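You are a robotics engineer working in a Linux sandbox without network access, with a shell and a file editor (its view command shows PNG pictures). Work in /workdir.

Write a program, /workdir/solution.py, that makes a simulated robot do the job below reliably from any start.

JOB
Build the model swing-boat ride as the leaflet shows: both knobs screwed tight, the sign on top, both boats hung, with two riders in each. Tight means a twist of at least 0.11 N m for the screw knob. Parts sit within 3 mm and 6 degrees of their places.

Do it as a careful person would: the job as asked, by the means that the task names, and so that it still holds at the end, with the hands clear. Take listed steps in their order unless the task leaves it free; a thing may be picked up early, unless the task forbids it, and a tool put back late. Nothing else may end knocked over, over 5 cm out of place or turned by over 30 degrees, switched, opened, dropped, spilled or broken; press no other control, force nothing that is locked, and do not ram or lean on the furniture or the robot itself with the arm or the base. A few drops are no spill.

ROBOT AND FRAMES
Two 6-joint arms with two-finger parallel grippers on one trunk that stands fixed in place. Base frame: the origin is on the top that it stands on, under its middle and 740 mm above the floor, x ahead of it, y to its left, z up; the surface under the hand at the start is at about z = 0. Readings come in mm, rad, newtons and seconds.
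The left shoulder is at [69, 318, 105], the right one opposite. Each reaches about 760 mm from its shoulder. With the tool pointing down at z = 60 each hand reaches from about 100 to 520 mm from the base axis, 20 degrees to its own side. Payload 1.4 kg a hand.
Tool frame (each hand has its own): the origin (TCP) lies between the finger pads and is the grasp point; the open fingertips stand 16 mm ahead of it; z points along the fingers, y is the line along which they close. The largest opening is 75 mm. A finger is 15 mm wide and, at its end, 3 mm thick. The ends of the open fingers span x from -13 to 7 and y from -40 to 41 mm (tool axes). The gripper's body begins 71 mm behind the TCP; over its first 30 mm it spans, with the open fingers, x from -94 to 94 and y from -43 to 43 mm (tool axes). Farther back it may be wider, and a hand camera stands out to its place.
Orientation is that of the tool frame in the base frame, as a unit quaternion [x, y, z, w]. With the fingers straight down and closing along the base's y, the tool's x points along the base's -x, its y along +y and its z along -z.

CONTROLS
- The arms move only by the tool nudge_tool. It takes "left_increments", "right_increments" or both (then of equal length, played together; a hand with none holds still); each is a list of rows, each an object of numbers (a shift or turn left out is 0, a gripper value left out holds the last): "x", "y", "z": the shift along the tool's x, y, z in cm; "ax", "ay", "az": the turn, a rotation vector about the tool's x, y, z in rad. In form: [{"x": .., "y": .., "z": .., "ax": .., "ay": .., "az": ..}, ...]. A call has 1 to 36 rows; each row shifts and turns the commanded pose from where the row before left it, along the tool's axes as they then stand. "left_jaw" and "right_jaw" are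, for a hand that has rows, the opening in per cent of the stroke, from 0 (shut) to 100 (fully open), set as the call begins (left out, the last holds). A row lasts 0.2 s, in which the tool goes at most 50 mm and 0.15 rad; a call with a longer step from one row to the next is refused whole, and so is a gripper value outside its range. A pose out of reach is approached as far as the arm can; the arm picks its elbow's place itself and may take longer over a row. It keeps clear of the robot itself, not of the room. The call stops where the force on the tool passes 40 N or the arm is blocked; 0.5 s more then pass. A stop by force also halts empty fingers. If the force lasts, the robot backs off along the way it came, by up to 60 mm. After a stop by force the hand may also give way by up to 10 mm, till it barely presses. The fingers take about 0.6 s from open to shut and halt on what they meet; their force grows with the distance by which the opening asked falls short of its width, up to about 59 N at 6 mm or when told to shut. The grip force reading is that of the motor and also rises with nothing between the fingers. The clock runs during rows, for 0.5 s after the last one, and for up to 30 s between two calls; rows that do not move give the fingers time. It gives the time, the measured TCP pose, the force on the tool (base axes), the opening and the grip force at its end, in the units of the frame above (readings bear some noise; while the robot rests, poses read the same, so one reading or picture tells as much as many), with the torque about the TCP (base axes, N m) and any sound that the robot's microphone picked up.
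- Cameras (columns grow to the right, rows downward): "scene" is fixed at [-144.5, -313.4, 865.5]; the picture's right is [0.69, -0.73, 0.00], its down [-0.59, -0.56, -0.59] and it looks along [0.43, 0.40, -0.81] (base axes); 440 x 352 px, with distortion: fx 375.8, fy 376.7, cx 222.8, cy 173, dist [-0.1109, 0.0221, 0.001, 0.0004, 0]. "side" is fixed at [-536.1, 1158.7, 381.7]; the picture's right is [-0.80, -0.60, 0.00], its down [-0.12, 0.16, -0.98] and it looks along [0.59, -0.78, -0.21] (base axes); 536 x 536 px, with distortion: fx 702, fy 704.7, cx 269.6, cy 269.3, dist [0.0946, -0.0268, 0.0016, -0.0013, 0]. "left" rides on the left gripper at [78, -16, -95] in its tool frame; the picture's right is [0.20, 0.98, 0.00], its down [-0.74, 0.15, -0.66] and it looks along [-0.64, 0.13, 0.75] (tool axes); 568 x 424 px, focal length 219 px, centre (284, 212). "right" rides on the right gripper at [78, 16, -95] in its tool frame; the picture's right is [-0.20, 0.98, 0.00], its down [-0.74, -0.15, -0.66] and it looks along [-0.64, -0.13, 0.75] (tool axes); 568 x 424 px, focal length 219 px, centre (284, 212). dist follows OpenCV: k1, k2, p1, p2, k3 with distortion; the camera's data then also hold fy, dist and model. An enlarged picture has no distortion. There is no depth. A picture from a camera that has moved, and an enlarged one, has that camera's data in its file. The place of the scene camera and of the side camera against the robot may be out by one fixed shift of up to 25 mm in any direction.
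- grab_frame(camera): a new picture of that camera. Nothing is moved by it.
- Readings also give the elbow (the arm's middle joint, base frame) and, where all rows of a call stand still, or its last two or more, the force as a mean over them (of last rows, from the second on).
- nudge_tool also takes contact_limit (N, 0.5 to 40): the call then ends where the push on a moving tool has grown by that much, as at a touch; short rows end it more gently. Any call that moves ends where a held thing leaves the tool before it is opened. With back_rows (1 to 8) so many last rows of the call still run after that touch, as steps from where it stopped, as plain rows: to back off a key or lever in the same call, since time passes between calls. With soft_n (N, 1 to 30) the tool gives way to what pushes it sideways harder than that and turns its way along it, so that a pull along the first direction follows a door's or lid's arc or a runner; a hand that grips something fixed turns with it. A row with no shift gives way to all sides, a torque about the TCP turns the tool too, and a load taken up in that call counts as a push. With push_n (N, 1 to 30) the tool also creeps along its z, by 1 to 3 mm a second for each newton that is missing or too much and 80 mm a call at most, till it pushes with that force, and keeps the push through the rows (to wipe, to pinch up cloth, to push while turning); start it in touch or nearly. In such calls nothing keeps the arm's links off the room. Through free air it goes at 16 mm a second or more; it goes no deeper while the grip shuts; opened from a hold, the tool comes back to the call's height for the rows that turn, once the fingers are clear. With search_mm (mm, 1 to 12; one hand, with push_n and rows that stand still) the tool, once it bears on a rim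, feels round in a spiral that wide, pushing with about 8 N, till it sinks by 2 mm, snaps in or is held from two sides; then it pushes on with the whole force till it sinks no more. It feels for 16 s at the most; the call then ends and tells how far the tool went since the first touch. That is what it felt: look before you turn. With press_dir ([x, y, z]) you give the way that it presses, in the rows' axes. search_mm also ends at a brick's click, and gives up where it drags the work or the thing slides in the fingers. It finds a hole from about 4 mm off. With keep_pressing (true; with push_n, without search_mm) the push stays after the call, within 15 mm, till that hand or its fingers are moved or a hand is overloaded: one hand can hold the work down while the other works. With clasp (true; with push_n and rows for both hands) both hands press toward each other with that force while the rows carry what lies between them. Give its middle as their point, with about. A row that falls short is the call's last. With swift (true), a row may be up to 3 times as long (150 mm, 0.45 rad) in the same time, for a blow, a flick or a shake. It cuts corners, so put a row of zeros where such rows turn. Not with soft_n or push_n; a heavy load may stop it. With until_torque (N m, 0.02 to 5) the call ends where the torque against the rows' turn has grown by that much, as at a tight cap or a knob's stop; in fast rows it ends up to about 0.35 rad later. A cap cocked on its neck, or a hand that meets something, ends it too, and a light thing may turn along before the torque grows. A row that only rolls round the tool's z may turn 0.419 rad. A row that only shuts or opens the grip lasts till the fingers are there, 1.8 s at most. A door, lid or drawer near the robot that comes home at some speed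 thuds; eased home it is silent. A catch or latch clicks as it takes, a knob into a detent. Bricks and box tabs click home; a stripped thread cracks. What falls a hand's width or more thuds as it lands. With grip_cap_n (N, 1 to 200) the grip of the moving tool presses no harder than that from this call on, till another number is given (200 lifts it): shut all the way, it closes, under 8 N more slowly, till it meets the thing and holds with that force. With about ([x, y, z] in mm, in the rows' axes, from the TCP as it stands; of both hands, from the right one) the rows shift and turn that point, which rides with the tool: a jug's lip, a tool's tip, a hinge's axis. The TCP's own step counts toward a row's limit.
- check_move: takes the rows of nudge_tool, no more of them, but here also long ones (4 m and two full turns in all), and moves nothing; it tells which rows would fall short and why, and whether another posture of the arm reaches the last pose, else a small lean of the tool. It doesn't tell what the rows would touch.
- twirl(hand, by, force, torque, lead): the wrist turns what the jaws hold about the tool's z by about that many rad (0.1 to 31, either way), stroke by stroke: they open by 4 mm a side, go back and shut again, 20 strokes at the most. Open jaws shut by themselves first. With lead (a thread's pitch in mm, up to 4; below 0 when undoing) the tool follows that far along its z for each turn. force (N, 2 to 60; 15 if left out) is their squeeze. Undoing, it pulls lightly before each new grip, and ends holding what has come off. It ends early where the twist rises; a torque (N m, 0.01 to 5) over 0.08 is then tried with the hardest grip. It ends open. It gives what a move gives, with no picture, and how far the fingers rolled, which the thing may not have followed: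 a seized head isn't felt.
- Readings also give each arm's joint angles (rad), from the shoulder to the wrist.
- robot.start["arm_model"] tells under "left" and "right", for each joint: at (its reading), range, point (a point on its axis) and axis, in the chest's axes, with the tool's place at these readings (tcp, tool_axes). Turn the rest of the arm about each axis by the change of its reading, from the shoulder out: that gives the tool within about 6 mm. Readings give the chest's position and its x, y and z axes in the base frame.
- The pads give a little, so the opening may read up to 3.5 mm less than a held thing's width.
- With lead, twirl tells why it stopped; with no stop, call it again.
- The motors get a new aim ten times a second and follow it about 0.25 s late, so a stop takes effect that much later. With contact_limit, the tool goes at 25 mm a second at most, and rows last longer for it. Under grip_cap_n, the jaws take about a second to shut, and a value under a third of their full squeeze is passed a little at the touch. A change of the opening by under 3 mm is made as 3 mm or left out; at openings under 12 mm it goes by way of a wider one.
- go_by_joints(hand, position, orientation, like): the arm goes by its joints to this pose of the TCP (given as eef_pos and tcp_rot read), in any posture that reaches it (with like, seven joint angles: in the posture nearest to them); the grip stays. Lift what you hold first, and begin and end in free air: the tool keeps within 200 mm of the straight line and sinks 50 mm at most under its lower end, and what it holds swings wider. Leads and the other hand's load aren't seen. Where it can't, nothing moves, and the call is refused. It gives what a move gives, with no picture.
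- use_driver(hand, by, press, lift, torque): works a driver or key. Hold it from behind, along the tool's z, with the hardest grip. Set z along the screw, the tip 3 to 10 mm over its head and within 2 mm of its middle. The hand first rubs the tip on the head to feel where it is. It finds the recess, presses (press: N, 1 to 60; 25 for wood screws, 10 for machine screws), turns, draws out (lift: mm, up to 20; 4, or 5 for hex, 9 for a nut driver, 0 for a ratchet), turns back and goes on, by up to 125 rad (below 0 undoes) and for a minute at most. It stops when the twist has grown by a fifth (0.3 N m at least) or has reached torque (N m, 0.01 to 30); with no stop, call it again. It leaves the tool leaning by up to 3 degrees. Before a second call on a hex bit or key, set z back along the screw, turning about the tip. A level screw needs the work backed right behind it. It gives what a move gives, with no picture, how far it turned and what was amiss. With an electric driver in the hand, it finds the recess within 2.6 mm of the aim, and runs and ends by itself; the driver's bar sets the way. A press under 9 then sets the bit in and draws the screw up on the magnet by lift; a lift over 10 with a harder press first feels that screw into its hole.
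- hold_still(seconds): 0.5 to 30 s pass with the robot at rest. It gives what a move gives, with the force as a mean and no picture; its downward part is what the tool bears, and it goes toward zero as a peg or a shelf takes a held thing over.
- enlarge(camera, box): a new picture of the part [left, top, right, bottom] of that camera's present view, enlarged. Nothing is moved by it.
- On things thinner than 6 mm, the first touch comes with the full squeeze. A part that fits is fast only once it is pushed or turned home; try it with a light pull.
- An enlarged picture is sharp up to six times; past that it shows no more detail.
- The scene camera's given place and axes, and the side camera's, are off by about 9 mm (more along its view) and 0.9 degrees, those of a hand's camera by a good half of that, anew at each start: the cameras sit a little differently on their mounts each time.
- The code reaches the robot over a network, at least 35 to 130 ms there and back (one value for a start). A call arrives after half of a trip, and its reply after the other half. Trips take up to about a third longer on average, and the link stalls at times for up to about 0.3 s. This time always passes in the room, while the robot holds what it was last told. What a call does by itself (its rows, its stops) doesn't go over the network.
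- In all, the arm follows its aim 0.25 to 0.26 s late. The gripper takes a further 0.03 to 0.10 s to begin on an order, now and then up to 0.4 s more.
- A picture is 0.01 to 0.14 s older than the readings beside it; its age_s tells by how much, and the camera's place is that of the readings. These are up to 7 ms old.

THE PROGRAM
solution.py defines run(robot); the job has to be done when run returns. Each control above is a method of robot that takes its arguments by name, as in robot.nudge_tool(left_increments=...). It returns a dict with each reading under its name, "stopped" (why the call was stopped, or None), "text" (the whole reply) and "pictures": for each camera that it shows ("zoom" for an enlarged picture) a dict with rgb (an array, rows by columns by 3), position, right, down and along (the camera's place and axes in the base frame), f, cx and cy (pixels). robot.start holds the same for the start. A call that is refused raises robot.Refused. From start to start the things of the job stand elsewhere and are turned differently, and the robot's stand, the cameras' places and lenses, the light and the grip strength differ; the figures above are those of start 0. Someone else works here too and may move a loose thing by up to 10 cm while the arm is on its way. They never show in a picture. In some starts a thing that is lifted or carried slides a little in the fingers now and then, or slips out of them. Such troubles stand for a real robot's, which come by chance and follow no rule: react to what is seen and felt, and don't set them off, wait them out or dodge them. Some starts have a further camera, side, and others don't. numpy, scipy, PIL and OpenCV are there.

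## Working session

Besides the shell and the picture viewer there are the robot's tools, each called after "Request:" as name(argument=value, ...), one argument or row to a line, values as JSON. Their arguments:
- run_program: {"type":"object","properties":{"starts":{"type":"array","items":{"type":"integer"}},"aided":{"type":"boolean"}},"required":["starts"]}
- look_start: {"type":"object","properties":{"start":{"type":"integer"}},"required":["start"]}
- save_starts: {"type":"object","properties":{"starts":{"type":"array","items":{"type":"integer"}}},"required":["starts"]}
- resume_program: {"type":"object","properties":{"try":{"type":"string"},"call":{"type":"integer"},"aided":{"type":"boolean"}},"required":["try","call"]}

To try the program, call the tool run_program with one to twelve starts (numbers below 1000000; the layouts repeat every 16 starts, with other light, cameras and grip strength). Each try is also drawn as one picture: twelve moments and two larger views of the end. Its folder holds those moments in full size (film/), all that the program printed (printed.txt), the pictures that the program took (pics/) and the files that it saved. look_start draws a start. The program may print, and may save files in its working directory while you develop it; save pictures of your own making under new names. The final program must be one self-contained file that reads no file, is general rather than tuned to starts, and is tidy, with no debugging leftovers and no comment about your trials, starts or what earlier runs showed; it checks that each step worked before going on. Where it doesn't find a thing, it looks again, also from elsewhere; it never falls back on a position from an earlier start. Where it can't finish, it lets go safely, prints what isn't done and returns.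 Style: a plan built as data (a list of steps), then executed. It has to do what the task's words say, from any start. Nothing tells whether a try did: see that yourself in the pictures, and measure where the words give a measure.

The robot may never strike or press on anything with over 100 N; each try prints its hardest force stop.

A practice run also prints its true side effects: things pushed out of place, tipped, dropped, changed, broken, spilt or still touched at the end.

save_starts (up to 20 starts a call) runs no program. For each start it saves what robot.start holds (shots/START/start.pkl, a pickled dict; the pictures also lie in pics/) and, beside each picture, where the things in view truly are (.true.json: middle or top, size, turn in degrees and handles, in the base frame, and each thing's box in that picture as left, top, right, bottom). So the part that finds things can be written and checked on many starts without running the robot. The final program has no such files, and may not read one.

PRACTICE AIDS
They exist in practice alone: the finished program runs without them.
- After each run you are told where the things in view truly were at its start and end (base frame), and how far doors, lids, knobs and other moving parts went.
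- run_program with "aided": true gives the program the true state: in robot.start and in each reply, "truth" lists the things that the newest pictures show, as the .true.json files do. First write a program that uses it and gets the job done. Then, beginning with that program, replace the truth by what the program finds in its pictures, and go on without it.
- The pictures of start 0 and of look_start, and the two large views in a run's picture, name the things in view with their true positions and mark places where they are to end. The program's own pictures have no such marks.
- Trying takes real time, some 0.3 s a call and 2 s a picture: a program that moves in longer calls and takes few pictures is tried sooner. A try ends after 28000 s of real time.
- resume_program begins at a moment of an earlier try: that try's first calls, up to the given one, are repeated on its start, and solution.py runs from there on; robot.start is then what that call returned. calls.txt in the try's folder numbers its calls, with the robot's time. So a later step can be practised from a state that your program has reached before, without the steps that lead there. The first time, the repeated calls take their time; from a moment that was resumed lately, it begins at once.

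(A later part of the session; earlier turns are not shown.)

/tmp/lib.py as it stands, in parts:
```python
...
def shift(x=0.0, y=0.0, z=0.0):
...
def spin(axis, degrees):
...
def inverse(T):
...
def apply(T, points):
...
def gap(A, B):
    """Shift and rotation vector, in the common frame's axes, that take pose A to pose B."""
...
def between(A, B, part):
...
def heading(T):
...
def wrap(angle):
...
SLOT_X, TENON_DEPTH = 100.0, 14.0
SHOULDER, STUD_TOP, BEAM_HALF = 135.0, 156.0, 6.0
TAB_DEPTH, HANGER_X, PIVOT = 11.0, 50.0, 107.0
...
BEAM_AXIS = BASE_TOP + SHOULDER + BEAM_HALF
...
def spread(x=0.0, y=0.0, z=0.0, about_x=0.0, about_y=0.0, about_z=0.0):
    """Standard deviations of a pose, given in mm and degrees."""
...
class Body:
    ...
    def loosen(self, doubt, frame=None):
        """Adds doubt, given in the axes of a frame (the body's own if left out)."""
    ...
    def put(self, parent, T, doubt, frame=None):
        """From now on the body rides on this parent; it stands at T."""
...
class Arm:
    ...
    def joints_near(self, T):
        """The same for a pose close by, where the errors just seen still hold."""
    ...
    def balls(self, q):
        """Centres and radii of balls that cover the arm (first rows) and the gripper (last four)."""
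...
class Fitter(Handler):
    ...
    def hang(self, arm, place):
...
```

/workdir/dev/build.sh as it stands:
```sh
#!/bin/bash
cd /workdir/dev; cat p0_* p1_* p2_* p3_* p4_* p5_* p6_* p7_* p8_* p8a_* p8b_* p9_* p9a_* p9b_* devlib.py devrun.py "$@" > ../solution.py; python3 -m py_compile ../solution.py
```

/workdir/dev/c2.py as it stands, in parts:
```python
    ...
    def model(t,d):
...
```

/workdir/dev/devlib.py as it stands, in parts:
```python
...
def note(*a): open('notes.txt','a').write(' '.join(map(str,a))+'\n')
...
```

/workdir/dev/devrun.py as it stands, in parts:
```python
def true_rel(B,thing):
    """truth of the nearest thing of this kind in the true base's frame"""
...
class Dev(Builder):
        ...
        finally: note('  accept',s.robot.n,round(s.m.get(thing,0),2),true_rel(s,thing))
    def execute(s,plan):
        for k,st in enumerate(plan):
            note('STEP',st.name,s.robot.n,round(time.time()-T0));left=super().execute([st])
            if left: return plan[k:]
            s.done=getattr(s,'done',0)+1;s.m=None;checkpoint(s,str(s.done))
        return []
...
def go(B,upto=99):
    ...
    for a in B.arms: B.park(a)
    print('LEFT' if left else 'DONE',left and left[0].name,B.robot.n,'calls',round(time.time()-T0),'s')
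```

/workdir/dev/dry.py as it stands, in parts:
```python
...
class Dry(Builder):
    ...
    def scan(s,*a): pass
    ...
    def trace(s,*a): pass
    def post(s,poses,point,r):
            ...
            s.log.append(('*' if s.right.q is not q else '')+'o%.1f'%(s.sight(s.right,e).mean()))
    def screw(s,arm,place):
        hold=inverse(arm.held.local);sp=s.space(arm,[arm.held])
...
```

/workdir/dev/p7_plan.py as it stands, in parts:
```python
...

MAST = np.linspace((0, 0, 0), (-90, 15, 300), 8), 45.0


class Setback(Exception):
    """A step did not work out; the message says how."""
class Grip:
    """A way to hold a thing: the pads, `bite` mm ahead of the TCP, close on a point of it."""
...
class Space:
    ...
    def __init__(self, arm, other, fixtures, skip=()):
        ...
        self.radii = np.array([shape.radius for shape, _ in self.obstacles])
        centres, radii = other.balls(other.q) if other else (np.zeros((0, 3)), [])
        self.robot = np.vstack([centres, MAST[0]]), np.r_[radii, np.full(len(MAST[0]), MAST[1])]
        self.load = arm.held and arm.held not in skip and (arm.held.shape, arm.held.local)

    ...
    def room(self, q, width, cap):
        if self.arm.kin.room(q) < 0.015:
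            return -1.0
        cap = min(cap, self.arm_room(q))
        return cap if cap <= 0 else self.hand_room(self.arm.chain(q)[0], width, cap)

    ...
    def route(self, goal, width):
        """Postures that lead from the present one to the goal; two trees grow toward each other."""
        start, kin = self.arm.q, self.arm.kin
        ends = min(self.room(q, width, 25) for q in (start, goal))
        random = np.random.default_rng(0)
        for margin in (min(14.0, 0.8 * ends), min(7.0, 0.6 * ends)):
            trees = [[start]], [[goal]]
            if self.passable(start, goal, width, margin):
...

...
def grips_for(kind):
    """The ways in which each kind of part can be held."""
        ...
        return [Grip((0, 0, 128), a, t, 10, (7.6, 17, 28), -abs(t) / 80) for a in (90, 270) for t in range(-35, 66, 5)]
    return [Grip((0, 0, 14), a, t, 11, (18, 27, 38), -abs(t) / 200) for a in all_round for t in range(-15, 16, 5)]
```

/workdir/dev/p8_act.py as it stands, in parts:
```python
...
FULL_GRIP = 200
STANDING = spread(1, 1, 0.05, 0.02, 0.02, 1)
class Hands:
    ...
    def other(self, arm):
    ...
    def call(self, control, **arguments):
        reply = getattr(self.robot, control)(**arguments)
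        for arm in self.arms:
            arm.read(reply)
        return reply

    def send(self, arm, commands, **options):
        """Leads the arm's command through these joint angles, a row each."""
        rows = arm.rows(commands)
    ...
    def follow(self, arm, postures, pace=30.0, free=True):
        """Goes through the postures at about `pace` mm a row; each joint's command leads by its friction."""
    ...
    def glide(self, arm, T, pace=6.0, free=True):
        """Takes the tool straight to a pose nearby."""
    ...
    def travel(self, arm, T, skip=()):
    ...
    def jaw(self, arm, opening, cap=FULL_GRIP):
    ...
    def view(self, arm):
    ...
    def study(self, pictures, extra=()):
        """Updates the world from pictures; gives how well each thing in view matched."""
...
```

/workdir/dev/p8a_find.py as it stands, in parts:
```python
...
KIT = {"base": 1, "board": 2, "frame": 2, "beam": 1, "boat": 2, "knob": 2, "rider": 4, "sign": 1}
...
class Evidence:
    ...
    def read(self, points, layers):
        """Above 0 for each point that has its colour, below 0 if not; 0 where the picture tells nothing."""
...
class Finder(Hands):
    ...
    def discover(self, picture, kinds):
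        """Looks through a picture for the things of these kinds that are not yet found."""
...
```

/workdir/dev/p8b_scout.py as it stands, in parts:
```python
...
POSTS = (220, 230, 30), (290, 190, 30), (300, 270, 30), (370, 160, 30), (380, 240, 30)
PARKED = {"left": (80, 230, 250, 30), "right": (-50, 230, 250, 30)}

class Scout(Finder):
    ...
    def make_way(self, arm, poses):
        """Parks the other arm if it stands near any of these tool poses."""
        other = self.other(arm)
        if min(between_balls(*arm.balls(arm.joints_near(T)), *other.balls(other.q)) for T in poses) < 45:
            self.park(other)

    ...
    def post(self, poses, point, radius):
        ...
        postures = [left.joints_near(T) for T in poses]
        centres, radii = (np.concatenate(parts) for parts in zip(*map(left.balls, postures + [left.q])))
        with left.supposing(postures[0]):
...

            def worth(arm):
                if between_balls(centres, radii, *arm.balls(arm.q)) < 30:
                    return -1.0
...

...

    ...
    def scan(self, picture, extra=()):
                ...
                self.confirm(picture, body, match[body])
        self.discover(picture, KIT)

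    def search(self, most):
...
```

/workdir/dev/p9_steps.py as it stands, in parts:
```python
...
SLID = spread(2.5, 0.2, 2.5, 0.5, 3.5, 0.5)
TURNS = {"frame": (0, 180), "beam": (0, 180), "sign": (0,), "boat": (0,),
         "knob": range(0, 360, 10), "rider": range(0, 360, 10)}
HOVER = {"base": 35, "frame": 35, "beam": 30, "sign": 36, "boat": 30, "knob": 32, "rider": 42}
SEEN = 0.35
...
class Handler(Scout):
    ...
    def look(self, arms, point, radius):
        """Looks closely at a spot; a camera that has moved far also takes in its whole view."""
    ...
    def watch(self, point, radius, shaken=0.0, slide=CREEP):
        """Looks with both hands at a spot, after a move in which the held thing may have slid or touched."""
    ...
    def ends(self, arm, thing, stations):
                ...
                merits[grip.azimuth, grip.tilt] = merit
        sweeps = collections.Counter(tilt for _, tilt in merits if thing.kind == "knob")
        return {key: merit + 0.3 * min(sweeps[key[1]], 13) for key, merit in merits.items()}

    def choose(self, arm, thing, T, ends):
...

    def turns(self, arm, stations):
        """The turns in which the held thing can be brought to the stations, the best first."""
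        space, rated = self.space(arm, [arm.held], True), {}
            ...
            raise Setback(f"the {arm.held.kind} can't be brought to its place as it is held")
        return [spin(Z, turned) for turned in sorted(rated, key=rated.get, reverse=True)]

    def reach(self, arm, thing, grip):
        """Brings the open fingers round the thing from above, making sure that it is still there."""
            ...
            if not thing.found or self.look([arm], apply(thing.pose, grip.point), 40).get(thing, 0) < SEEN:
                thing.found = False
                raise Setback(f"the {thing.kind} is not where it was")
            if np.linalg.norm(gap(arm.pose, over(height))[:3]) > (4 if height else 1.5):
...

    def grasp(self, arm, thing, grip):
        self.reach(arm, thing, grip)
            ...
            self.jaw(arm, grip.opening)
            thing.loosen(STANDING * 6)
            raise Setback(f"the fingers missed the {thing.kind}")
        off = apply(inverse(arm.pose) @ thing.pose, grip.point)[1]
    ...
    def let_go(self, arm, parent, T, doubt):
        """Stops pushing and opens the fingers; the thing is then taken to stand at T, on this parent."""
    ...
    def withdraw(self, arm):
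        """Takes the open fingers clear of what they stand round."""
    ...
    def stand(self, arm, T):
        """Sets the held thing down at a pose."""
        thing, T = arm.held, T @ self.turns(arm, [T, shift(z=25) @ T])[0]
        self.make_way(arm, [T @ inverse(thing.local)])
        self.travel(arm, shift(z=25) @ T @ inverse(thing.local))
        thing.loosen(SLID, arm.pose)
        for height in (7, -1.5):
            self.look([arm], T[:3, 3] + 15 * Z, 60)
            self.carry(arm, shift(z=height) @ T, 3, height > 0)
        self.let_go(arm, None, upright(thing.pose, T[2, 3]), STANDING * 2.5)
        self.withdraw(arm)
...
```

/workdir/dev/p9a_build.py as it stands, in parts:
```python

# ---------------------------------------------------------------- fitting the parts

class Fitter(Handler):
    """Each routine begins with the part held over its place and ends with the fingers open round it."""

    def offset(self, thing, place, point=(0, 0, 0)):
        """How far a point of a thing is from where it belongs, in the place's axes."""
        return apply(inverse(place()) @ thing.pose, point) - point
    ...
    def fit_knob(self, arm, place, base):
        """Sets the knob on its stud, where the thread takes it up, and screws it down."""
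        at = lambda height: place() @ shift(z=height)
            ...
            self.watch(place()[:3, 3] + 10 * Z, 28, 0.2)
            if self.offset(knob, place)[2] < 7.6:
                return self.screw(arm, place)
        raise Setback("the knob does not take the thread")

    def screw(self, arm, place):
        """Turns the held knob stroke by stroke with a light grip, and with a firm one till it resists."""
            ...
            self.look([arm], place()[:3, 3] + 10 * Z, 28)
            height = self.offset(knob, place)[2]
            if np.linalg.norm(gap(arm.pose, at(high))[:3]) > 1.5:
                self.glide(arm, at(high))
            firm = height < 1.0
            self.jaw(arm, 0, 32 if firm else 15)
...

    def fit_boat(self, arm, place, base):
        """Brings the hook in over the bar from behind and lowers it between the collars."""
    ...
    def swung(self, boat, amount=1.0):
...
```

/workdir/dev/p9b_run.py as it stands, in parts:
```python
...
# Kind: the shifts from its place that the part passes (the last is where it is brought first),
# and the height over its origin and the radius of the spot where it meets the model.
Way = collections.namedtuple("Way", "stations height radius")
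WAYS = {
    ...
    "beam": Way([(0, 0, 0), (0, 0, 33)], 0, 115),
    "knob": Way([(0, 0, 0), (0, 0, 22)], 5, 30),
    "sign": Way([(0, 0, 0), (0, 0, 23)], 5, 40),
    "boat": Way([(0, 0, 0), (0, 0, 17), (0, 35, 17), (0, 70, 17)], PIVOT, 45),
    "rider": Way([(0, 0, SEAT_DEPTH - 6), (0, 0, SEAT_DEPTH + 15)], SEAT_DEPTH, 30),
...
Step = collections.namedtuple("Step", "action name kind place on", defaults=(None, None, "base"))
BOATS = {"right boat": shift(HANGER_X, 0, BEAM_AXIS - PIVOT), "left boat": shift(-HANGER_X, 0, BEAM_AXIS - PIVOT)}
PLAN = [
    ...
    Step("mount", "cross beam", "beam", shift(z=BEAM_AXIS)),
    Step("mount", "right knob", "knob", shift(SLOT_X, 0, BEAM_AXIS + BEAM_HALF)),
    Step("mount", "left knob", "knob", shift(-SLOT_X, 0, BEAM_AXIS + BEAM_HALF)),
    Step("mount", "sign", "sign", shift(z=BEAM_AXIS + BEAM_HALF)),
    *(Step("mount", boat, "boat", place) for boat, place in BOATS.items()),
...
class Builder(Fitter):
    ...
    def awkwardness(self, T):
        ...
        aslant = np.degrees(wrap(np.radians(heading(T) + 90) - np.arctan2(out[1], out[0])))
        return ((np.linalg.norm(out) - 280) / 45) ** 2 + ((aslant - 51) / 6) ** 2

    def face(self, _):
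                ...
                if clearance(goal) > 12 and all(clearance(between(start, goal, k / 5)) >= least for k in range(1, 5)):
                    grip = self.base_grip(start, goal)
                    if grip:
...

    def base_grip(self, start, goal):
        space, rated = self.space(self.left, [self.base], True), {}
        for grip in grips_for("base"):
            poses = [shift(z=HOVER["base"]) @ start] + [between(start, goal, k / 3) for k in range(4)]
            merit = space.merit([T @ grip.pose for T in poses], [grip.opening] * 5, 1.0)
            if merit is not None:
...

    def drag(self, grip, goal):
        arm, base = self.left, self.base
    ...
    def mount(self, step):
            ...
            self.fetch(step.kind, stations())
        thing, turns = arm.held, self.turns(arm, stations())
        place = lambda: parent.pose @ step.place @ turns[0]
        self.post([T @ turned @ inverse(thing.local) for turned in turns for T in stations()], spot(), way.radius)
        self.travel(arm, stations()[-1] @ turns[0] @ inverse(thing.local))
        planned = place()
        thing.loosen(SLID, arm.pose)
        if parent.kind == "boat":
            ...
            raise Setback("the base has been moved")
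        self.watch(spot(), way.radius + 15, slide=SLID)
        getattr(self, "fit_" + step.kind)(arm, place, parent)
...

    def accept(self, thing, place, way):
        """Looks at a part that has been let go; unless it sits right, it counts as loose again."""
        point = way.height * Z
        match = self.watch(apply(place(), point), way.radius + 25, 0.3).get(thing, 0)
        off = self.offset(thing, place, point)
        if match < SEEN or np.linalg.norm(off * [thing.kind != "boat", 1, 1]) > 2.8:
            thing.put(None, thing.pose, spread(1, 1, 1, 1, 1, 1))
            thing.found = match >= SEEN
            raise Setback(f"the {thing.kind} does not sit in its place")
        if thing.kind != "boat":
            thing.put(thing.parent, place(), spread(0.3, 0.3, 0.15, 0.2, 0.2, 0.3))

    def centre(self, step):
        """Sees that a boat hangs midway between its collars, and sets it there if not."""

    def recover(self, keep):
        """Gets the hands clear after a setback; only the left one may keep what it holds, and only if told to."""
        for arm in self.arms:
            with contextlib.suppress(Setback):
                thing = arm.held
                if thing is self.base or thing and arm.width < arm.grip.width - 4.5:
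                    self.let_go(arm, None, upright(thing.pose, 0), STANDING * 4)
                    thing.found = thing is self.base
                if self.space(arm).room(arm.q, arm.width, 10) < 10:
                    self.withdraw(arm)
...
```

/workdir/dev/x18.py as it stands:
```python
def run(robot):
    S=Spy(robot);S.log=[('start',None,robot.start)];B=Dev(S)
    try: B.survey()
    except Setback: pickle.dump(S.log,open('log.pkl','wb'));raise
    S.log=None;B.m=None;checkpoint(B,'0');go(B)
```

```bash
cd /workdir; cp -r dev dev_bak3; cd dev; python3 - <<'EOF'
import re
def sub(f,a,b,n=1):
    s=open(f).read();assert s.count(a)>=1,(f,a);open(f,'w').write(s.replace(a,b) if n==0 else s.replace(a,b,n))
# clearance between the arms
sub('p7_plan.py',"centres, radii = other.balls(other.q) if other else (np.zeros((0, 3)), [])\n        self.robot = np.vstack([centres, MAST[0]]), np.r_[radii, np.full(len(MAST[0]), MAST[1])]",
 "centres, radii = other.balls(other.q) if other else (np.zeros((0, 3)), np.zeros(0))\n        self.robot = np.vstack([centres, MAST[0]]), np.r_[radii + ARMS_APART, np.full(len(MAST[0]), MAST[1])]")
sub('p7_plan.py',"MAST = np.linspace((0, 0, 0), (-90, 15, 300), 8), 45.0\n","MAST = np.linspace((0, 0, 0), (-90, 15, 300), 8), 45.0\nARMS_APART = 15\n")
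sub('p7_plan.py',"""        ends = min(self.room(q, width, 25) for q in (start, goal))
""","""        ends = min(self.room(q, width, 25) for q in (start, goal))
        if ends <= 0:
            raise Setback(f"the {self.arm.name} arm has no room")
""")
sub('p8b_scout.py',"for T in poses) < 45:","for T in poses) < ARMS_APART + 40:")
sub('p8b_scout.py',"*arm.balls(arm.q)) < 30:","*arm.balls(arm.q)) < ARMS_APART + 35:")
sub('p8b_scout.py',"        self.discover(picture, KIT)\n","        self.discover(picture, KIT)\n")
sub('p8_act.py',"""        reply = getattr(self.robot, control)(**arguments)
        for arm""","""        try:
            reply = getattr(self.robot, control)(**arguments)
        except self.robot.Refused as refusal:
            for arm in self.arms:
                arm.command = arm.aim = arm.q
            raise Setback(f"a move was refused: {refusal}") from refusal
        for arm""")
# reach
s=open('p9_steps.py').read()
a=s.index("    def reach(self");b=s.index("    def grasp(self")
s=s[:a]+'''    def check(self, arm, thing, planned):
        """Makes sure, in the hand's whole view, that a thing still stands about where it was planned for."""
        self.scan(self.view(arm))
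        turns_matter = len(TURNS.get(thing.kind, ())) < 3
        if not thing.found or np.linalg.norm(gap(planned, thing.pose) * [1, 1, 1, 60, 60, 60 * turns_matter]) > 18:
            raise Setback(f"the {thing.kind} is not where it was")

    def reach(self, arm, thing, grip):
        """Brings the open fingers round the thing from above, making sure that it is still there."""
        over = lambda height: shift(z=height) @ thing.pose @ grip.pose
        hover, planned = HOVER[thing.kind], thing.pose
        self.make_way(arm, [over(hover), over(0)])
        self.jaw(arm, grip.opening)
        self.travel(arm, over(hover))
        self.check(arm, thing, planned)
        for height, lower in ((hover, hover / 3), (hover / 3, 0), (0, 0)):
            if self.look([arm], apply(thing.pose, grip.point), 40).get(thing, 0) < SEEN:
                self.check(arm, thing, planned)
            if np.linalg.norm(gap(arm.pose, over(height))[:3]) > (4 if height else 1.5):
                self.glide(arm, over(height))
            if height:
                self.glide(arm, over(lower))

'''+s[b:]
s=s.replace("""            thing.loosen(STANDING * 6)
            raise Setback""","""            thing.found = False
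            raise Setback""")
s=s.replace("""        sweeps = collections.Counter(tilt for _, tilt in merits if thing.kind == "knob")
        return {key: merit + 0.3 * min(sweeps[key[1]], 13) for key, merit in merits.items()}
""","        return merits\n")
open('p9_steps.py','w').write(s)

s=open('p9a_build.py').read()
s=s.replace('''where the thread takes it up, and screws it down."""''','''where the thread takes it up."""''')
s=s.replace("""            if self.offset(knob, place)[2] < 7.6:
                return self.screw(arm, place)
""","""            height = self.offset(knob, place)[2]
            if height < 7.6:
                return self.let_go(arm, base, at(height), spread(0.5, 0.5, 0.5, 0.3, 0.3))
""")
a=s.index("    def screw(self");b=s.index("    def fit_boat(self")
s=s[:a]+s[b:]
s+='''

class Screwing:
    """Turns a knob down its stud stroke by stroke. The twist shows in how far the soft wrist lags behind its aim."""

    def __init__(self, hands, arm, knob, place):
        self.hands, self.arm, self.knob, self.place = hands, arm, knob, place
        self.grip, self.first, self.last = self.widest_sweep()
        self.angle, self.free_lags = self.first, []

    def widest_sweep(self):
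        """The grip that can turn the knob the farthest at a time, with the first and last angle of a stroke."""
        place, sweeps = self.place(), []
        ends = self.hands.ends(self.arm, self.knob, [place, place @ shift(z=HOVER["knob"])])
        for azimuth, tilt in ends:
            keys = [((azimuth - turned) % 360, tilt) for turned in range(0, 131, 10)]
            merits = [ends[key] for key in itertools.takewhile(ends.__contains__, keys)]
            sweeps.append((len(merits) + min(merits) + np.mean(merits) - abs(tilt - 15) / 15, azimuth, tilt, len(merits) - 1))
        _, azimuth, tilt, steps = max(sweeps, default=(0, 0, 0, 0))
        if steps < 3:
            raise Setback("the hand has no room to turn the knob")
        grip = next(grip for grip in grips_for("knob") if (grip.azimuth, grip.tilt) == (0, tilt))
        return grip, azimuth, azimuth - 10 * steps

    @property
    def height(self):
        return self.hands.offset(self.knob, self.place)[2]

    def at(self, angle, up=0.0):
        return self.place() @ shift(z=self.height + up) @ spin(Z, angle) @ self.grip.pose

    def sweep(self, end, gripping):
        """Turns the hand about the knob's axis; gives how far (degrees) it stays behind."""
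        angles = np.linspace(self.angle, end, int(abs(end - self.angle) / 13) + 2)[1:]
        postures = [self.arm.joints_near(self.at(angle, -1.5 * gripping)) for angle in angles]
        self.angle = end
        self.hands.follow(self.arm, postures, 26, not gripping)
        return np.degrees(gap(self.at(end), self.arm.pose)[5])

    def aim(self, up=0.0):
        """Sees how high the knob stands, and centres the open fingers on it."""
        hands, arm = self.hands, self.arm
        self.knob.put(hands.base, self.place() @ shift(z=self.height), spread(0.4, 0.4, 0.4, 0.3, 0.3))
        hands.base.loosen(STANDING * 0.6)
        hands.look([arm], self.place()[:3, 3] + 10 * Z, 28)
        if np.linalg.norm(gap(arm.pose, self.at(self.angle, up))[:3]) > 1.5:
            hands.glide(arm, self.at(self.angle, up))

    def firm_stroke(self):
        """Turns in short steps; tells whether the knob now resists well over its due twist, or turns the base with it."""
        hands, lags, facing = self.hands, [0, 0], heading(self.place())
        while self.angle > self.last:
            end = max(self.angle - (5 if lags[-1] > FIRST_LAG else 8), self.last)
            lags = lags[-2:] + [self.sweep(end, True) - np.median(self.free_lags or [0])]
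            if lags[-1] > FIRST_LAG:
                hands.base.loosen(spread(0.7, 0.7, 0.05, 0.02, 0.02, 4), self.place())
                hands.study([hands.view(arm) for arm in hands.arms])
            dragged = wrap(np.radians(facing - heading(self.place()))) > np.radians(2)
            hands.trace(self.height, lags[-1], facing - heading(self.place()))
            if np.median(lags) > TIGHT_LAG or dragged and max(lags) > TIGHT_LAG / 2:
                return True
        return False

    def run(self):
        hands, arm = self.hands, self.arm
        hands.post([self.at(angle, up) for angle in range(self.last, self.first + 1, 10) for up in (0, HOVER["knob"])],
                   self.place()[:3, 3], 60)
        hands.jaw(arm, self.grip.release)
        hands.travel(arm, self.at(self.angle, HOVER["knob"]))
        hands.check(arm, hands.base, hands.base.pose)
        for up in (HOVER["knob"] / 2, 0):
            self.aim(up)
        for turned in range(0, 3600, self.first - self.last):
            self.aim()
            firm, tight = self.height < (1 if turned < 2500 else 2), False
            hands.jaw(arm, 0, FULL_GRIP if firm else 15)
            if arm.width < self.grip.width - 4:
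                hands.jaw(arm, self.grip.release)
                raise Setback("the knob is not on its stud")
            if firm:
                tight = self.firm_stroke()
            else:
                self.free_lags.append(self.sweep(self.last, True))
                hands.trace(self.height, self.free_lags[-1])
            hands.send(arm, [arm.q])
            hands.jaw(arm, self.grip.release)
            if tight:
                self.knob.put(hands.base, self.place(), spread(0.3, 0.3, 0.15, 0.2, 0.2))
                return hands.withdraw(arm)
            self.sweep(self.first, False)
        raise Setback("the knob does not go down its thread")
'''
s=s.replace("fitting the parts\n\nclass","fitting the parts\n\n# The wrist lags by about a degree for each 0.15 N m of twist.\nFIRST_LAG, TIGHT_LAG = 0.35, 1.25\n\n\nclass")
open('p9a_build.py','w').write(s)

s=open('p9b_run.py').read()
s=s.replace('''    Step("mount", "right knob", "knob", shift(SLOT_X, 0, BEAM_AXIS + BEAM_HALF)),
    Step("mount", "left knob", "knob", shift(-SLOT_X, 0, BEAM_AXIS + BEAM_HALF)),
''','''    *(Step(action, knob, "knob", place) for knob, place in KNOBS.items() for action in ("mount", "tighten")),
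''')
s=s.replace('BOATS = {','KNOBS = {"right knob": shift(SLOT_X, 0, BEAM_AXIS + BEAM_HALF), "left knob": shift(-SLOT_X, 0, BEAM_AXIS + BEAM_HALF)}\nBOATS = {')
s=s.replace("(aslant - 51) / 6","(aslant - 53) / 6")
s=s.replace('''# and the height over its origin and the radius of the spot where it meets the model.
Way = collections.namedtuple("Way", "stations height radius")''','''# the height over its origin and the radius of the spot where it meets the model, and its play when it is let go.
Way = collections.namedtuple("Way", "stations height radius play", defaults=[(0, 0, 0)])''')
s=s.replace('(0, 0, 22)], 5, 30)','(0, 0, 22)], 5, 30, (0, 0, 6.5))').replace('PIVOT, 45),','PIVOT, 45, (4.5, 0, 0)),')
a=s.index("        planned = place()\n");b=s.index("        self.watch(spot(), way.radius + 15")
s=s[:a]+'''        thing.loosen(SLID, arm.pose)
        if parent.kind == "boat":
            self.swung(parent)
        self.check(arm, self.base, self.base.pose)
'''+s[b:]
a=s.index("    def accept(self");b=s.index("    def recover(self")
s=s[:a]+'''    def accept(self, thing, place, way):
        """Looks at a part that has been let go; unless it sits right, it counts as loose again."""
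        point, play = way.height * Z, np.array(way.play)
        for shaken in (0.3, 2):
            match = self.watch(apply(place(), point), way.radius + 25, shaken).get(thing, 0)
            off = self.offset(thing, place, point)
            within = np.clip(off, -play, play)
            if match > SEEN and np.linalg.norm(off - within) < 2.8:
                if thing.kind != "boat":
                    thing.put(thing.parent, place() @ shift(*within), spread(0.3, 0.3, 0.15, 0.2, 0.2, 0.3))
                return
            self.scan(self.view(self.left))
            thing.loosen(spread(1, 1, 1, 1, 1, 1))
        thing.put(None, thing.pose, spread(1, 1, 1, 1, 1, 1))
        thing.found = match > SEEN
        raise Setback(f"the {thing.kind} does not sit in its place")

    def tighten(self, step):
        Screwing(self, self.left, self.fitted[step.name], lambda: self.base.pose @ step.place).run()

    def centre(self, step):
        """Sees that a boat hangs midway between its collars, and sets it there if not."""

'''+s[b:]
open('p9b_run.py','w').write(s)
EOF
sed -i 's/    def screw(s,arm,place):/    def screw_old(s,arm,place):/; s/^    def fit_knob(s,arm,place,b).*/    def fit_knob(s,arm,place,b): s.carry(arm,place()@shift(z=6.5));s.let_go(arm,s.base,place()@shift(z=6.5),spread())\n    def tighten(s,st):\n        k=s.fitted[st.name];w=Screwing(s,s.left,k,lambda:s.base.pose@st.place);s.log.append(f"sw{w.first-w.last}t{w.grip.tilt}")\n        s.post([w.at(a,u) for a in range(w.last,w.first+1,10) for u in(0,32)],w.place()[:3,3],60);s.travel(s.left,w.at(w.angle,32));s.glide(s.left,w.at(w.angle));w.sweep(w.last,True);k.put(s.base,w.place(),spread());s.withdraw(s.left)/' dry.py; cat ld.py; ./build.sh x18.py; export OMP_NUM_THREADS=1; (python3 dry.py 0 1 2 3 4 5 6 7 > /tmp/a.txt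 2>&1 & python3 dry.py 8 9 10 11 12 13 14 15 > /tmp/b.txt 2>&1; wait); cat /tmp/a.txt /tmp/b.txt
```

```text
import sys,types,pickle,glob,os
_src=''.join(open(f).read() for f in sorted(glob.glob('/workdir/dev/p[0-9]*_*.py'),key=lambda f:os.path.basename(f).split('_')[0]))+open('/workdir/dev/devlib.py').read()
open('/tmp/lib.py','w').write(_src)
m=types.ModuleType('<run_path>');sys.modules['<run_path>']=m;exec(compile(_src,'/tmp/lib.py','exec'),m.__dict__)
globals().update({k:v for k,v in m.__dict__.items() if not k.startswith('__')})
def ck(p): return pickle.load(open(glob.glob('/workdir/runs/'+p)[0],'rb'))[0]
0 (305, 35) (291, 53) moved 16 16 Lbas/t0 | Lfra/t30 *o0.5 | Lfra/t25 *o0.5 | Lbea/t20 *o0.5 | Lkno/t25 *o0.4 | sw120t40 o0.6 | Lkno/t25 *o0.3 | sw100t40 *o0.5 !limit4 | Lsig/t30 parkr FAIL sign: the left arm has no room 203 11
1 (216, 17) (225, 55) moved 11 36 Lbas/t0 | Lfra/t30 *o0.6 | Lfra/t25w o0.3 | Lbea/t25 *o0.5 | Lkno/t20 *o0.3 | sw110t35 o0.6 | Lkno/t35 *o0.3 | sw60t35 o0.4 | Lsig/t30 parkr *o0.3 | Lboa/t45[350.  55.] parkr *o0.2 | Lboa/t35[350. -45.] parkr *o0.1 !limit4 | Lrid/t-5 FAIL far rider of the right boat: the left arm has no room 316 16
2 (355, 40) (308, 53) moved 57 8 Lbas/t0 | Lfra/t35w *o0.5 | Lfra/t-30 *o0.5 | Lbea/t20 *o0.5 | Lkno/t25 *o0.4 | sw120t45 *o0.3 | Lkno/t25 *o0.3 | sw100t30 *o0.6 | Lsig/t35 parkr o0.0 | Lboa/t65[ 395. -138.] o0.0 | Rboa/t20[ 400. -238.] parkl Lboa/t50[ 340. -160.] parkr o0.0 | Lrid/t-5 *o0.1 | Lrid/t-15 parkr *o0.0 | Rrid/t0 parkl Lrid/t0 parkr *o0.3 | Rrid/t0 parkl Lrid/t-5 parkr *o0.2 | | | 553 31
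3 (293, 25) (286, 54) moved 8 28 Lbas/t0 | Lfra/t30 *o0.5 | Lfra/t30 *o0.5 | Lbea/t20 *o0.6 | Lkno/t25 *o0.4 | sw120t45 o0.6 | Lkno/t25 *o0.3 | sw100t40 *o0.5 | Lsig/t25 parkr *o0.4 | Lboa/t45[400. -45.] o0.4 | Lboa/t65[ 400. -145.] parkr o0.0 | Lrid/t-5 *o0.3 | Lrid/t-5 parkr *o0.2 | Lrid/t-5 parkr *o0.1 | Lrid/t-15 parkr *o0.0 | | | 463 29
4 (254, 29) (261, 52) moved 8 24 Lbas/t0 | Lfra/t30w *o0.5 | Lfra/t35 *o0.5 | Lbea/t20 *o0.5 | Lkno/t25 *o0.3 | sw120t40 o0.6 | Lkno/t30 *o0.3 | sw90t40 o0.5 | Lsig/t30 parkr *o0.3 | Lboa/t45[400. -35.] o0.4 | Lboa/t60[ 394. -135.] parkr o0.0 | Lrid/t-5 *o0.2 | Lrid/t-5 parkr *o0.1 | Lrid/t-5 parkr *o0.1 | Lrid/t-15 parkr *o0.1 | | | 461 31
5 (239, 0) (272, 53) moved 33 52 Lbas/t0 | Lfra/t45 *o0.5 | Lfra/t35 o0.3 | Lbea/t25 *o0.5 | Lkno/t25 *o0.4 | sw120t40 *o0.4 | Lkno/t30 *o0.4 | sw90t30 o0.4 | Lsig/t30 parkr *o0.3 | Lboa/t45[401.  56.] *o0.2 | Lboa/t40[404. -44.] parkr *o0.2 | Lrid/t-5 parkr *o0.2 | Lrid/t-5 parkr *o0.2 | Lrid/t0 parkr *o0.1 | Lrid/t-5 parkr *o0.1 | | | 467 24
6 (245, 17) (274, 53) moved 29 36 Lbas/t0 | Lfra/t35w *o0.6 | Lfra/t40 *o0.5 | Lbea/t25 *o0.5 | Lkno/t25 *o0.3 | sw120t40 *o0.6 | Lkno/t30 *o0.3 | sw90t30 o0.5 | Lsig/t30 parkr *o0.4 | Lboa/t50[395. -77.] parkr *o0.1 | Rboa/t15[ 402. -177.] parkl Lboa/t20[140.  40.] parkr *o0.3 | Lrid/t-5 parkr *o0.1 | Lrid/t-10 *o0.1 | Lrid/t-15 parkr o0.0 | Rrid/t10 Lrid/t0 parkr *o0.1 | | | 525 34
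7 (248, 25) (264, 53) moved 16 28 Lbas/t0 | Lfra/t35 *o0.4 | Lfra/t35 o0.3 | Lbea/t25 *o0.4 | Lkno/t25 *o0.3 | sw120t40 o0.5 | Lkno/t30 *o0.3 | sw90t35 o0.4 | Lsig/t30 parkr *o0.3 | Lboa/t50[398.  34.] *o0.1 | Lboa/t45[395. -66.] parkr *o0.1 | Lrid/t-5 *o0.2 | Lrid/t-5 parkr *o0.2 | Lrid/t0 parkr *o0.1 | Lrid/t-5 parkr *o0.1 | | | 463 25
8 (208, 35) (259, 53) moved 64 28 Lbas/t0 | Lfra/t25 *o0.5 | Lfra/t25 *o0.4 | Lbea/t20 *o0.5 | Lkno/t25 *o0.3 | sw120t40 o0.6 | Lkno/t30 *o0.4 | sw90t35 o0.5 | Lsig/t30 parkr *o0.1 | Lboa/t50[345. -23.] *o0.1 | Lboa/t60[ 348. -123.] parkr o0.0 | Lrid/t-5 *o0.1 | Lrid/t-5 *o0.1 | Lrid/t-5 parkr *o0.1 | Lrid/t-10 parkr *o0.0 | | | 461 27
9 (265, 34) (273, 53) moved 16 16 Lbas/t0 | Lfra/t35w *o0.5 | Lfra/t35 *o0.5 | Lbea/t20 *o0.5 | Lkno/t25 *o0.3 | sw120t40 *o0.6 | Lkno/t30 *o0.3 | sw90t30 o0.5 | Lsig/t30 parkr *o0.3 | Lboa/t45[405. -62.] parkr *o0.4 | Lboa/t65[ 403. -162.] parkr o0.0 | Lrid/t0 *o0.1 | Lrid/t-5 *o0.1 | Lrid/t-5 parkr *o0.1 | Rrid/t0 Lrid/t-5 parkr *o0.1 | | | 493 30
10 (266, 23) (267, 53) moved 8 28 Lbas/t0 | Lfra/t45 *o0.5 | Lfra/t40 o0.3 | Lbea/t25 *o0.5 | Lkno/t25 *o0.4 | sw120t40 *o0.4 | Lkno/t30 *o0.3 | sw90t30 o0.4 | Lsig/t30 parkr *o0.3 | Lboa/t50[400.  55.] *o0.2 | Lboa/t40[400. -45.] parkr *o0.2 | Lrid/t-5 parkr *o0.2 | Lrid/t-5 parkr *o0.2 | Lrid/t0 parkr *o0.1 | Lrid/t-5 *o0.1 | | | 465 22
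11 (266, 7) (273, 53) moved 11 48 Lbas/t0 | Lfra/t30 *o0.5 | Lfra/t30 o0.3 | Lbea/t25 *o0.5 | Lkno/t25 *o0.3 | sw120t40 *o0.5 | Lkno/t30 *o0.4 | sw90t30 o0.4 | Lsig/t30 parkr *o0.3 | Lboa/t50[402.  67.] *o0.3 | Lboa/t40[405. -33.] parkr *o0.2 | Lrid/t-5 parkr *o0.2 | Lrid/t-5 parkr *o0.3 | Lrid/t0 parkr *o0.1 | Lrid/t-5 *o0.1 | | | 465 25
12 (314, 25) (296, 53) moved 18 28 Lbas/t0 | Lfra/t35w *o0.4 | Lfra/t-30 *o0.5 | Lbea/t20 *o0.6 | Lkno/t25 *o0.3 | sw120t45 *o0.6 | Lkno/t25 *o0.4 | sw100t35 o0.6 | Lsig/t30 parkr *o0.4 | Lboa/t50[398. -87.] parkr *o0.2 | Rboa/t30[ 400. -187.] parkl Lboa/t35[180.  20.] parkr *o0.2 | Lrid/t-5 parkr *o0.2 | Lrid/t-10 parkr *o0.1 | Lrid/t-10 parkr *o0.0 | Rrid/t0 Lrid/t-5 parkr *o0.2 | | | 529 30
13 (228, -2) (250, 52) moved 24 56 Lbas/t0 | Lfra/t25 *o0.5 | Lfra/t25 o0.4 | Lbea/t25 *o0.6 | Lkno/t25 *o0.4 | sw120t40 o0.6 | Lkno/t30 *o0.3 | sw80t35 o0.5 | Lsig/t30 parkr *o0.2 | Lboa/t55[350.   5.] *o0.2 | Lboa/t50[350. -95.] parkr *o0.0 | Lrid/t-5 *o0.2 | Lrid/t-5 parkr *o0.1 | Lrid/t0 parkr *o0.1 | Lrid/t-5 parkr *o0.1 | | | 463 25
14 (291, 29) (284, 54) moved 8 24 Lbas/t0 | Lfra/t30 *o0.5 | Lfra/t30 *o0.5 | Lbea/t20 *o0.6 | Lkno/t25 *o0.3 | sw120t45 *o0.6 | Lkno/t30 *o0.4 | sw90t30 o0.5 | Lsig/t30 parkr *o0.3 | Lboa/t50[402. -29.] *o0.4 | Lboa/t60[ 399. -129.] parkr *o0.3 | Lrid/t-5 parkr *o0.2 | Lrid/t-5 parkr *o0.2 | Lrid/t-5 parkr *o0.1 | Lrid/t-15 parkr *o0.1 | | | 469 27
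15 (304, 73) (293, 53) moved 11 -20 Lbas/t0 | Lfra/t35w *o0.4 | Lfra/t35 *o0.4 | Lbea/t20 *o0.5 | Lkno/t25 *o0.2 | sw120t45 *o0.4 | Lkno/t25 *o0.3 | sw100t35 *o0.6 | Lsig/t40 parkr o0.0 | Lboa/t65[ 394. -163.] o0.0 | Rboa/t20[ 397. -263.] Lboa/t55[ 340. -180.] parkr o0.0 | Lrid/t-15 *o0.1 | Rrid/t0 parkl Lrid/t-5 parkr *o0.1 | Rrid/t0 parkl Lrid/t-5 parkr *o0.4 | Rrid/t0 Lrid/t-5 parkr *o0.2 | | | 579 36
```

```bash
cd /workdir/dev; cat > ed.py <<'EOF'
def sub(f,a,b,n=1):
    s=open(f).read();assert s.count(a)>=1,(f,a);open(f,'w').write(s.replace(a,b) if n==0 else s.replace(a,b,n))
def cut(f,a,b,new):
    s=open(f).read();i=s.index(a);j=s.index(b,i+1) if b else len(s);open(f,'w').write(s[:i]+new+s[j:])
EOF
python3 - <<'EOF'
from ed import *
sub('p7_plan.py',"        start, kin = self.arm.q, self.arm.kin\n","        kin = self.arm.kin\n        start = np.clip(self.arm.q, kin.low + 0.02, kin.high - 0.02)\n")
sub('p7_plan.py',"            return -1.0\n        cap = min","            return -5.0\n        cap = min")
sub('p8b_scout.py',"ARMS_APART + 40:","ELBOW_ROOM:");sub('p8b_scout.py',"ARMS_APART + 35:","ELBOW_ROOM:")
sub('p8b_scout.py','PARKED = {','ELBOW_ROOM = ARMS_APART + 35\nPARKED = {')
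sub('p8b_scout.py',"map(left.balls, postures + [left.q])","map(left.balls, postures)")
sub('p9a_build.py',"return hands.withdraw(arm)","return hands.glide(arm, self.at(self.angle, HOVER[\"knob\"]))")
cut('p9a_build.py',"        hands.post([self.at(angle","        hands.check(arm",'''        poses = [self.at(angle, up) for angle in range(self.last, self.first + 1, 10) for up in (0, HOVER["knob"])]
        hands.make_way(arm, poses)
        hands.jaw(arm, self.grip.release)
        hands.travel(arm, self.at(self.angle, HOVER["knob"]))
        hands.post(poses, self.place()[:3, 3], 60)
''')
cut('p9b_run.py',"        self.post([T @ turned","        thing.loosen(SLID",'''        poses = [T @ turns[0] @ inverse(thing.local) for T in stations()]
        self.make_way(arm, poses)
        self.travel(arm, poses[-1])
        self.post(poses, spot(), way.radius)
''')
sub('p9b_run.py',"thing, turns = arm.held, self.turns(arm, stations())","thing, turned = arm.held, self.turned(arm, stations())")
sub('p9b_run.py',"turns[0]","turned",0)
sub('p9_steps.py','''    def turns(self, arm, stations):
        """The turns in which the held thing can be brought to the stations, the best first."""''','''    def turned(self, arm, stations):
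        """The turn about its own axis in which the held thing is best brought to the stations."""''')
sub('p9_steps.py',"return [spin(Z, turned) for turned in sorted(rated, key=rated.get, reverse=True)]","return spin(Z, max(rated, key=rated.get))")
sub('p9_steps.py',"self.turns(arm, [T, shift(z=25) @ T])[0]","self.turned(arm, [T, shift(z=25) @ T])")
sub('dry.py',"s.post([w.at(a,u) for a in range(w.last,w.first+1,10) for u in(0,32)],w.place()[:3,3],60);s.travel(s.left,w.at(w.angle,32));","P=[w.at(a,u) for a in range(w.last,w.first+1,10) for u in(0,32)];s.make_way(s.left,P);s.travel(s.left,w.at(w.angle,32));s.post(P,w.place()[:3,3],60);")
sub('dry.py',"s.withdraw(s.left)","s.glide(s.left,w.at(w.angle,32))")
EOF
./build.sh x18.py; export OMP_NUM_THREADS=1; (python3 dry.py 0 1 2 3 > /tmp/a.txt 2>&1 & python3 dry.py 8 12 13 15 > /tmp/b.txt 2>&1; wait); cat /tmp/a.txt /tmp/b.txt
```

```text
0 (305, 35) (291, 53) moved 16 16 Lbas/t0 | Lfra/t30 *o0.5 | Lfra/t25 *o0.5 | Lbea/t20 *o0.5 | Lkno/t25 o0.3 | sw120t40 parkr *o0.6 | Lkno/t25 *o0.3 | sw100t40 *o0.5 | Lsig/t30 parkr *o0.6 | Lboa/t45[390. -35.] parkr *o0.4 | Lboa/t65[ 398. -135.] parkr *o0.4 | Lrid/t-5 parkr *o0.4 | Lrid/t-5 parkr *o0.3 | Lrid/t-5 parkr *o0.4 | Rrid/t0 Lrid/t-5 parkr *o0.3 | | | 501 32
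1 (216, 17) (225, 55) moved 11 36 Lbas/t0 | Lfra/t30 *o0.6 | Lfra/t25w o0.3 | Lbea/t25 *o0.5 | Lkno/t20 parkr *o0.4 | sw110t35 parkr *o0.6 | Lkno/t35 *o0.3 | sw60t35 o0.4 | Lsig/t30 parkr *o0.5 | Lboa/t45[350.  55.] parkr *o0.3 | Lboa/t35[350. -45.] parkr *o0.4 !limit4 | Lrid/t-5 parkr *o0.4 | Lrid/t-5 parkr *o0.5 | Lrid/t0 parkr *o0.3 | Lrid/t-5 parkr *o0.3 | | | 473 28
2 (355, 40) (308, 53) moved 57 8 Lbas/t0 | Lfra/t35w *o0.5 | Lfra/t-30 *o0.5 | Lbea/t20 parkr *o0.5 | Lkno/t25 parkr *o0.4 | sw120t45 parkr *o0.3 | Lkno/t25 *o0.3 | sw100t30 *o0.6 | Lsig/t35 parkr *o0.5 | Lboa/t65[ 395. -138.] parkr *o0.3 | Rboa/t20[ 400. -238.] parkl Lboa/t50[ 340. -160.] parkr *o0.3 | Lrid/t-5 parkr *o0.3 | Lrid/t-15 parkr *o0.2 | Rrid/t0 parkl Lrid/t0 parkr *o0.4 | Rrid/t0 parkl Lrid/t-5 parkr *o0.3 | | | 569 36
3 (293, 25) (286, 54) moved 8 28 Lbas/t0 | Lfra/t30 *o0.5 | Lfra/t30 *o0.5 | Lbea/t20 *o0.6 | Lkno/t25 o0.4 | sw120t45 parkr *o0.6 | Lkno/t25 *o0.3 | sw100t40 *o0.5 | Lsig/t25 parkr *o0.5 | Lboa/t45[400. -45.] parkr *o0.4 | Lboa/t65[ 400. -145.] parkr *o0.4 | Lrid/t-5 parkr *o0.4 | Lrid/t-5 parkr *o0.3 | Lrid/t-5 parkr *o0.4 | Lrid/t-15 parkr *o0.2 | | | 473 32
8 (208, 35) (259, 53) moved 64 28 Lbas/t0 | Lfra/t25 *o0.5 | Lfra/t25 *o0.4 | Lbea/t20 parkr *o0.5 | Lkno/t25 parkr *o0.3 | sw120t40 o0.6 | Lkno/t30 *o0.4 | sw90t35 parkr *o0.5 | Lsig/t30 parkr *o0.5 | Lboa/t50[345. -23.] parkr *o0.4 | Lboa/t60[ 348. -123.] parkr *o0.3 | Lrid/t-5 parkr *o0.4 | Lrid/t-5 parkr *o0.3 | Lrid/t-5 parkr *o0.4 | Lrid/t-10 parkr *o0.3 | | | 477 30
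12 (314, 25) (296, 53) moved 18 28 Lbas/t0 | Lfra/t35w *o0.4 | Lfra/t-30 *o0.5 | Lbea/t20 parkr *o0.6 | Lkno/t25 parkr *o0.3 | sw120t45 parkr *o0.6 | Lkno/t25 *o0.4 | sw100t35 o0.6 | Lsig/t30 parkr *o0.6 | Lboa/t50[398. -87.] parkr *o0.4 | Rboa/t30[ 400. -187.] parkl Lboa/t35[180.  20.] parkr *o0.4 | Lrid/t-5 parkr *o0.4 | Lrid/t-10 parkr *o0.3 | Lrid/t-10 parkr *o0.5 | Rrid/t0 Lrid/t-5 parkr *o0.3 | | | 535 26
13 (228, -2) (250, 52) moved 24 56 Lbas/t0 | Lfra/t25 *o0.5 | Lfra/t25 o0.4 | Lbea/t25 *o0.6 | Lkno/t25 parkr *o0.3 | sw120t40 parkr *o0.5 | Lkno/t30 *o0.4 | sw80t35 parkr *o0.5 | Lsig/t30 parkr *o0.6 | Lboa/t55[350.   5.] parkr *o0.3 | Lboa/t50[350. -95.] parkr *o0.4 | Lrid/t-5 parkr *o0.4 | Lrid/t-5 parkr *o0.5 | Lrid/t0 parkr *o0.3 | Lrid/t-5 parkr *o0.3 | | | 477 27
15 (304, 73) (293, 53) moved 11 -20 Lbas/t0 | Lfra/t35w *o0.4 | Lfra/t35 *o0.4 | Lbea/t20 parkr *o0.5 | Lkno/t25 parkr *o0.3 | sw120t45 *o0.4 | Lkno/t25 *o0.3 | sw100t35 *o0.6 | Lsig/t40 parkr *o0.5 | Lboa/t65[ 394. -163.] parkr *o0.3 | Rboa/t20[ 397. -263.] Lboa/t55[ 340. -180.] parkr *o0.3 | Lrid/t-15 parkr *o0.3 | Rrid/t0 parkl Lrid/t-5 parkr *o0.3 | Rrid/t0 parkl Lrid/t-5 parkr *o0.4 | Rrid/t0 Lrid/t-5 parkr *o0.3 | | | 593 34
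```

```bash
cd /workdir/dev; python3 - <<'EOF'
from ed import *
cut('p9b_run.py',"    def centre(self","    def recover(self",'''    def centre(self, step):
        """Sees that a boat hangs midway between its collars, and sets it there if not."""
        arm, boat = self.left, self.fitted[step.name]
        place = lambda: self.base.pose @ step.place
        for _ in range(3):
            if not arm.held:
                grip = self.best_grip(boat, grips_for("hung boat"), [shift(z=HOVER["boat"]) @ boat.pose, boat.pose, place()])
                if grip is None:
                    raise Setback("the hand has no room at the hook")
                poses = [shift(z=up) @ place() @ grip.pose for up in (0, HOVER["boat"])]
                self.make_way(arm, poses)
                self.travel(arm, poses[-1])
                self.post(poses, apply(place(), PIVOT * Z), 45)
                self.swung(boat)
                boat.loosen(spread(x=2))
                self.watch(apply(place(), 80 * Z), 70, 0.3)
                if abs(self.offset(boat, place, boat.shape.middle)[0]) < 1.7:
                    return
                self.grasp(arm, boat, grip)
            self.watch(apply(place(), PIVOT * Z), 45)
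            self.hang(arm, place)
            self.withdraw(arm)
        raise Setback("the boat does not stay midway between its collars")

''')
cut('p9b_run.py',"    def base_grip(self","    def drag(self",'''    def best_grip(self, thing, grips, poses):
        """The grip that leaves the open left hand the most room with the thing at all these poses; None if none does."""
        space, rated = self.space(self.left, [thing], True), {}
        for grip in grips:
            merit = space.merit([T @ grip.pose for T in poses], [grip.opening] * len(poses), 1.0)
            if merit is not None:
                rated[grip] = merit + grip.merit
        return max(rated, key=rated.get, default=None)

''')
sub('p9b_run.py',"grip = self.base_grip(start, goal)",'''poses = [shift(z=HOVER["base"]) @ start] + [between(start, goal, k / 3) for k in range(4)]
                    grip = self.best_grip(base, grips_for("base"), poses)''')
sub('p7_plan.py','''    return [Grip((0, 0, 14)''','''    if kind == "hung boat":
        return [Grip((0, y, z), a, t, 10, (7.6, 17, 17), -abs(t) / 80)
                for y, z in ((0, 128), (-8, 123)) for a in (90, 270) for t in range(-35, 66, 5)]
    return [Grip((0, 0, 14)''')
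s=open('devrun.py').read()
s=s.replace("    def execute(s,plan):","""    def centre(s,st):
        try: super().centre(st)
        finally: note('  centre',s.robot.n,true_rel(s,s.fitted[st.name]))
    def execute(s,plan):""")
s=s.replace("""    print('LEFT' if left""","""    B.robot.hold_still(seconds=3);B.robot.grab_frame(camera='scene')
    print('LEFT' if left""")
open('devrun.py','w').write(s)
EOF
./build.sh x18.py; export OMP_NUM_THREADS=1; (python3 dry.py 1 > /tmp/a.txt 2>&1 & python3 dry.py 15 > /tmp/b.txt 2>&1; wait); cat /tmp/a.txt /tmp/b.txt | cut -c500-
```

```text
(no output)
```

```bash
cat /tmp/a.txt /tmp/b.txt
```

```text
1 (216, 17) (225, 55) moved 11 36 Lbas/t0 | Lfra/t30 *o0.6 | Lfra/t25w o0.3 | Lbea/t25 *o0.5 | Lkno/t20 parkr *o0.4 | sw110t35 parkr *o0.6 | Lkno/t35 *o0.3 | sw60t35 o0.4 | Lsig/t30 parkr *o0.5 | Lboa/t45[350.  55.] parkr *o0.3 | Lboa/t35[350. -45.] parkr *o0.4 !limit4 | Lrid/t-5 parkr *o0.4 | Lrid/t-5 parkr *o0.5 | Lrid/t0 parkr *o0.3 | Lrid/t-5 parkr *o0.3 | parkr *o0.3 | FAIL left boat: the hand has no room at the hook 481 29
15 (304, 73) (293, 53) moved 11 -20 Lbas/t0 | Lfra/t35w *o0.4 | Lfra/t35 *o0.4 | Lbea/t20 parkr *o0.5 | Lkno/t25 parkr *o0.3 | sw120t45 *o0.4 | Lkno/t25 *o0.3 | sw100t35 *o0.6 | Lsig/t40 parkr *o0.5 | Lboa/t65[ 394. -163.] parkr *o0.3 | Rboa/t20[ 397. -263.] Lboa/t55[ 340. -180.] parkr *o0.3 | Lrid/t-15 parkr *o0.3 | Rrid/t0 parkl Lrid/t-5 parkr *o0.3 | Rrid/t0 parkl Lrid/t-5 parkr *o0.4 | Rrid/t0 Lrid/t-5 parkr *o0.3 | parkr *o0.2 | *o0.2 | 607 36
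```

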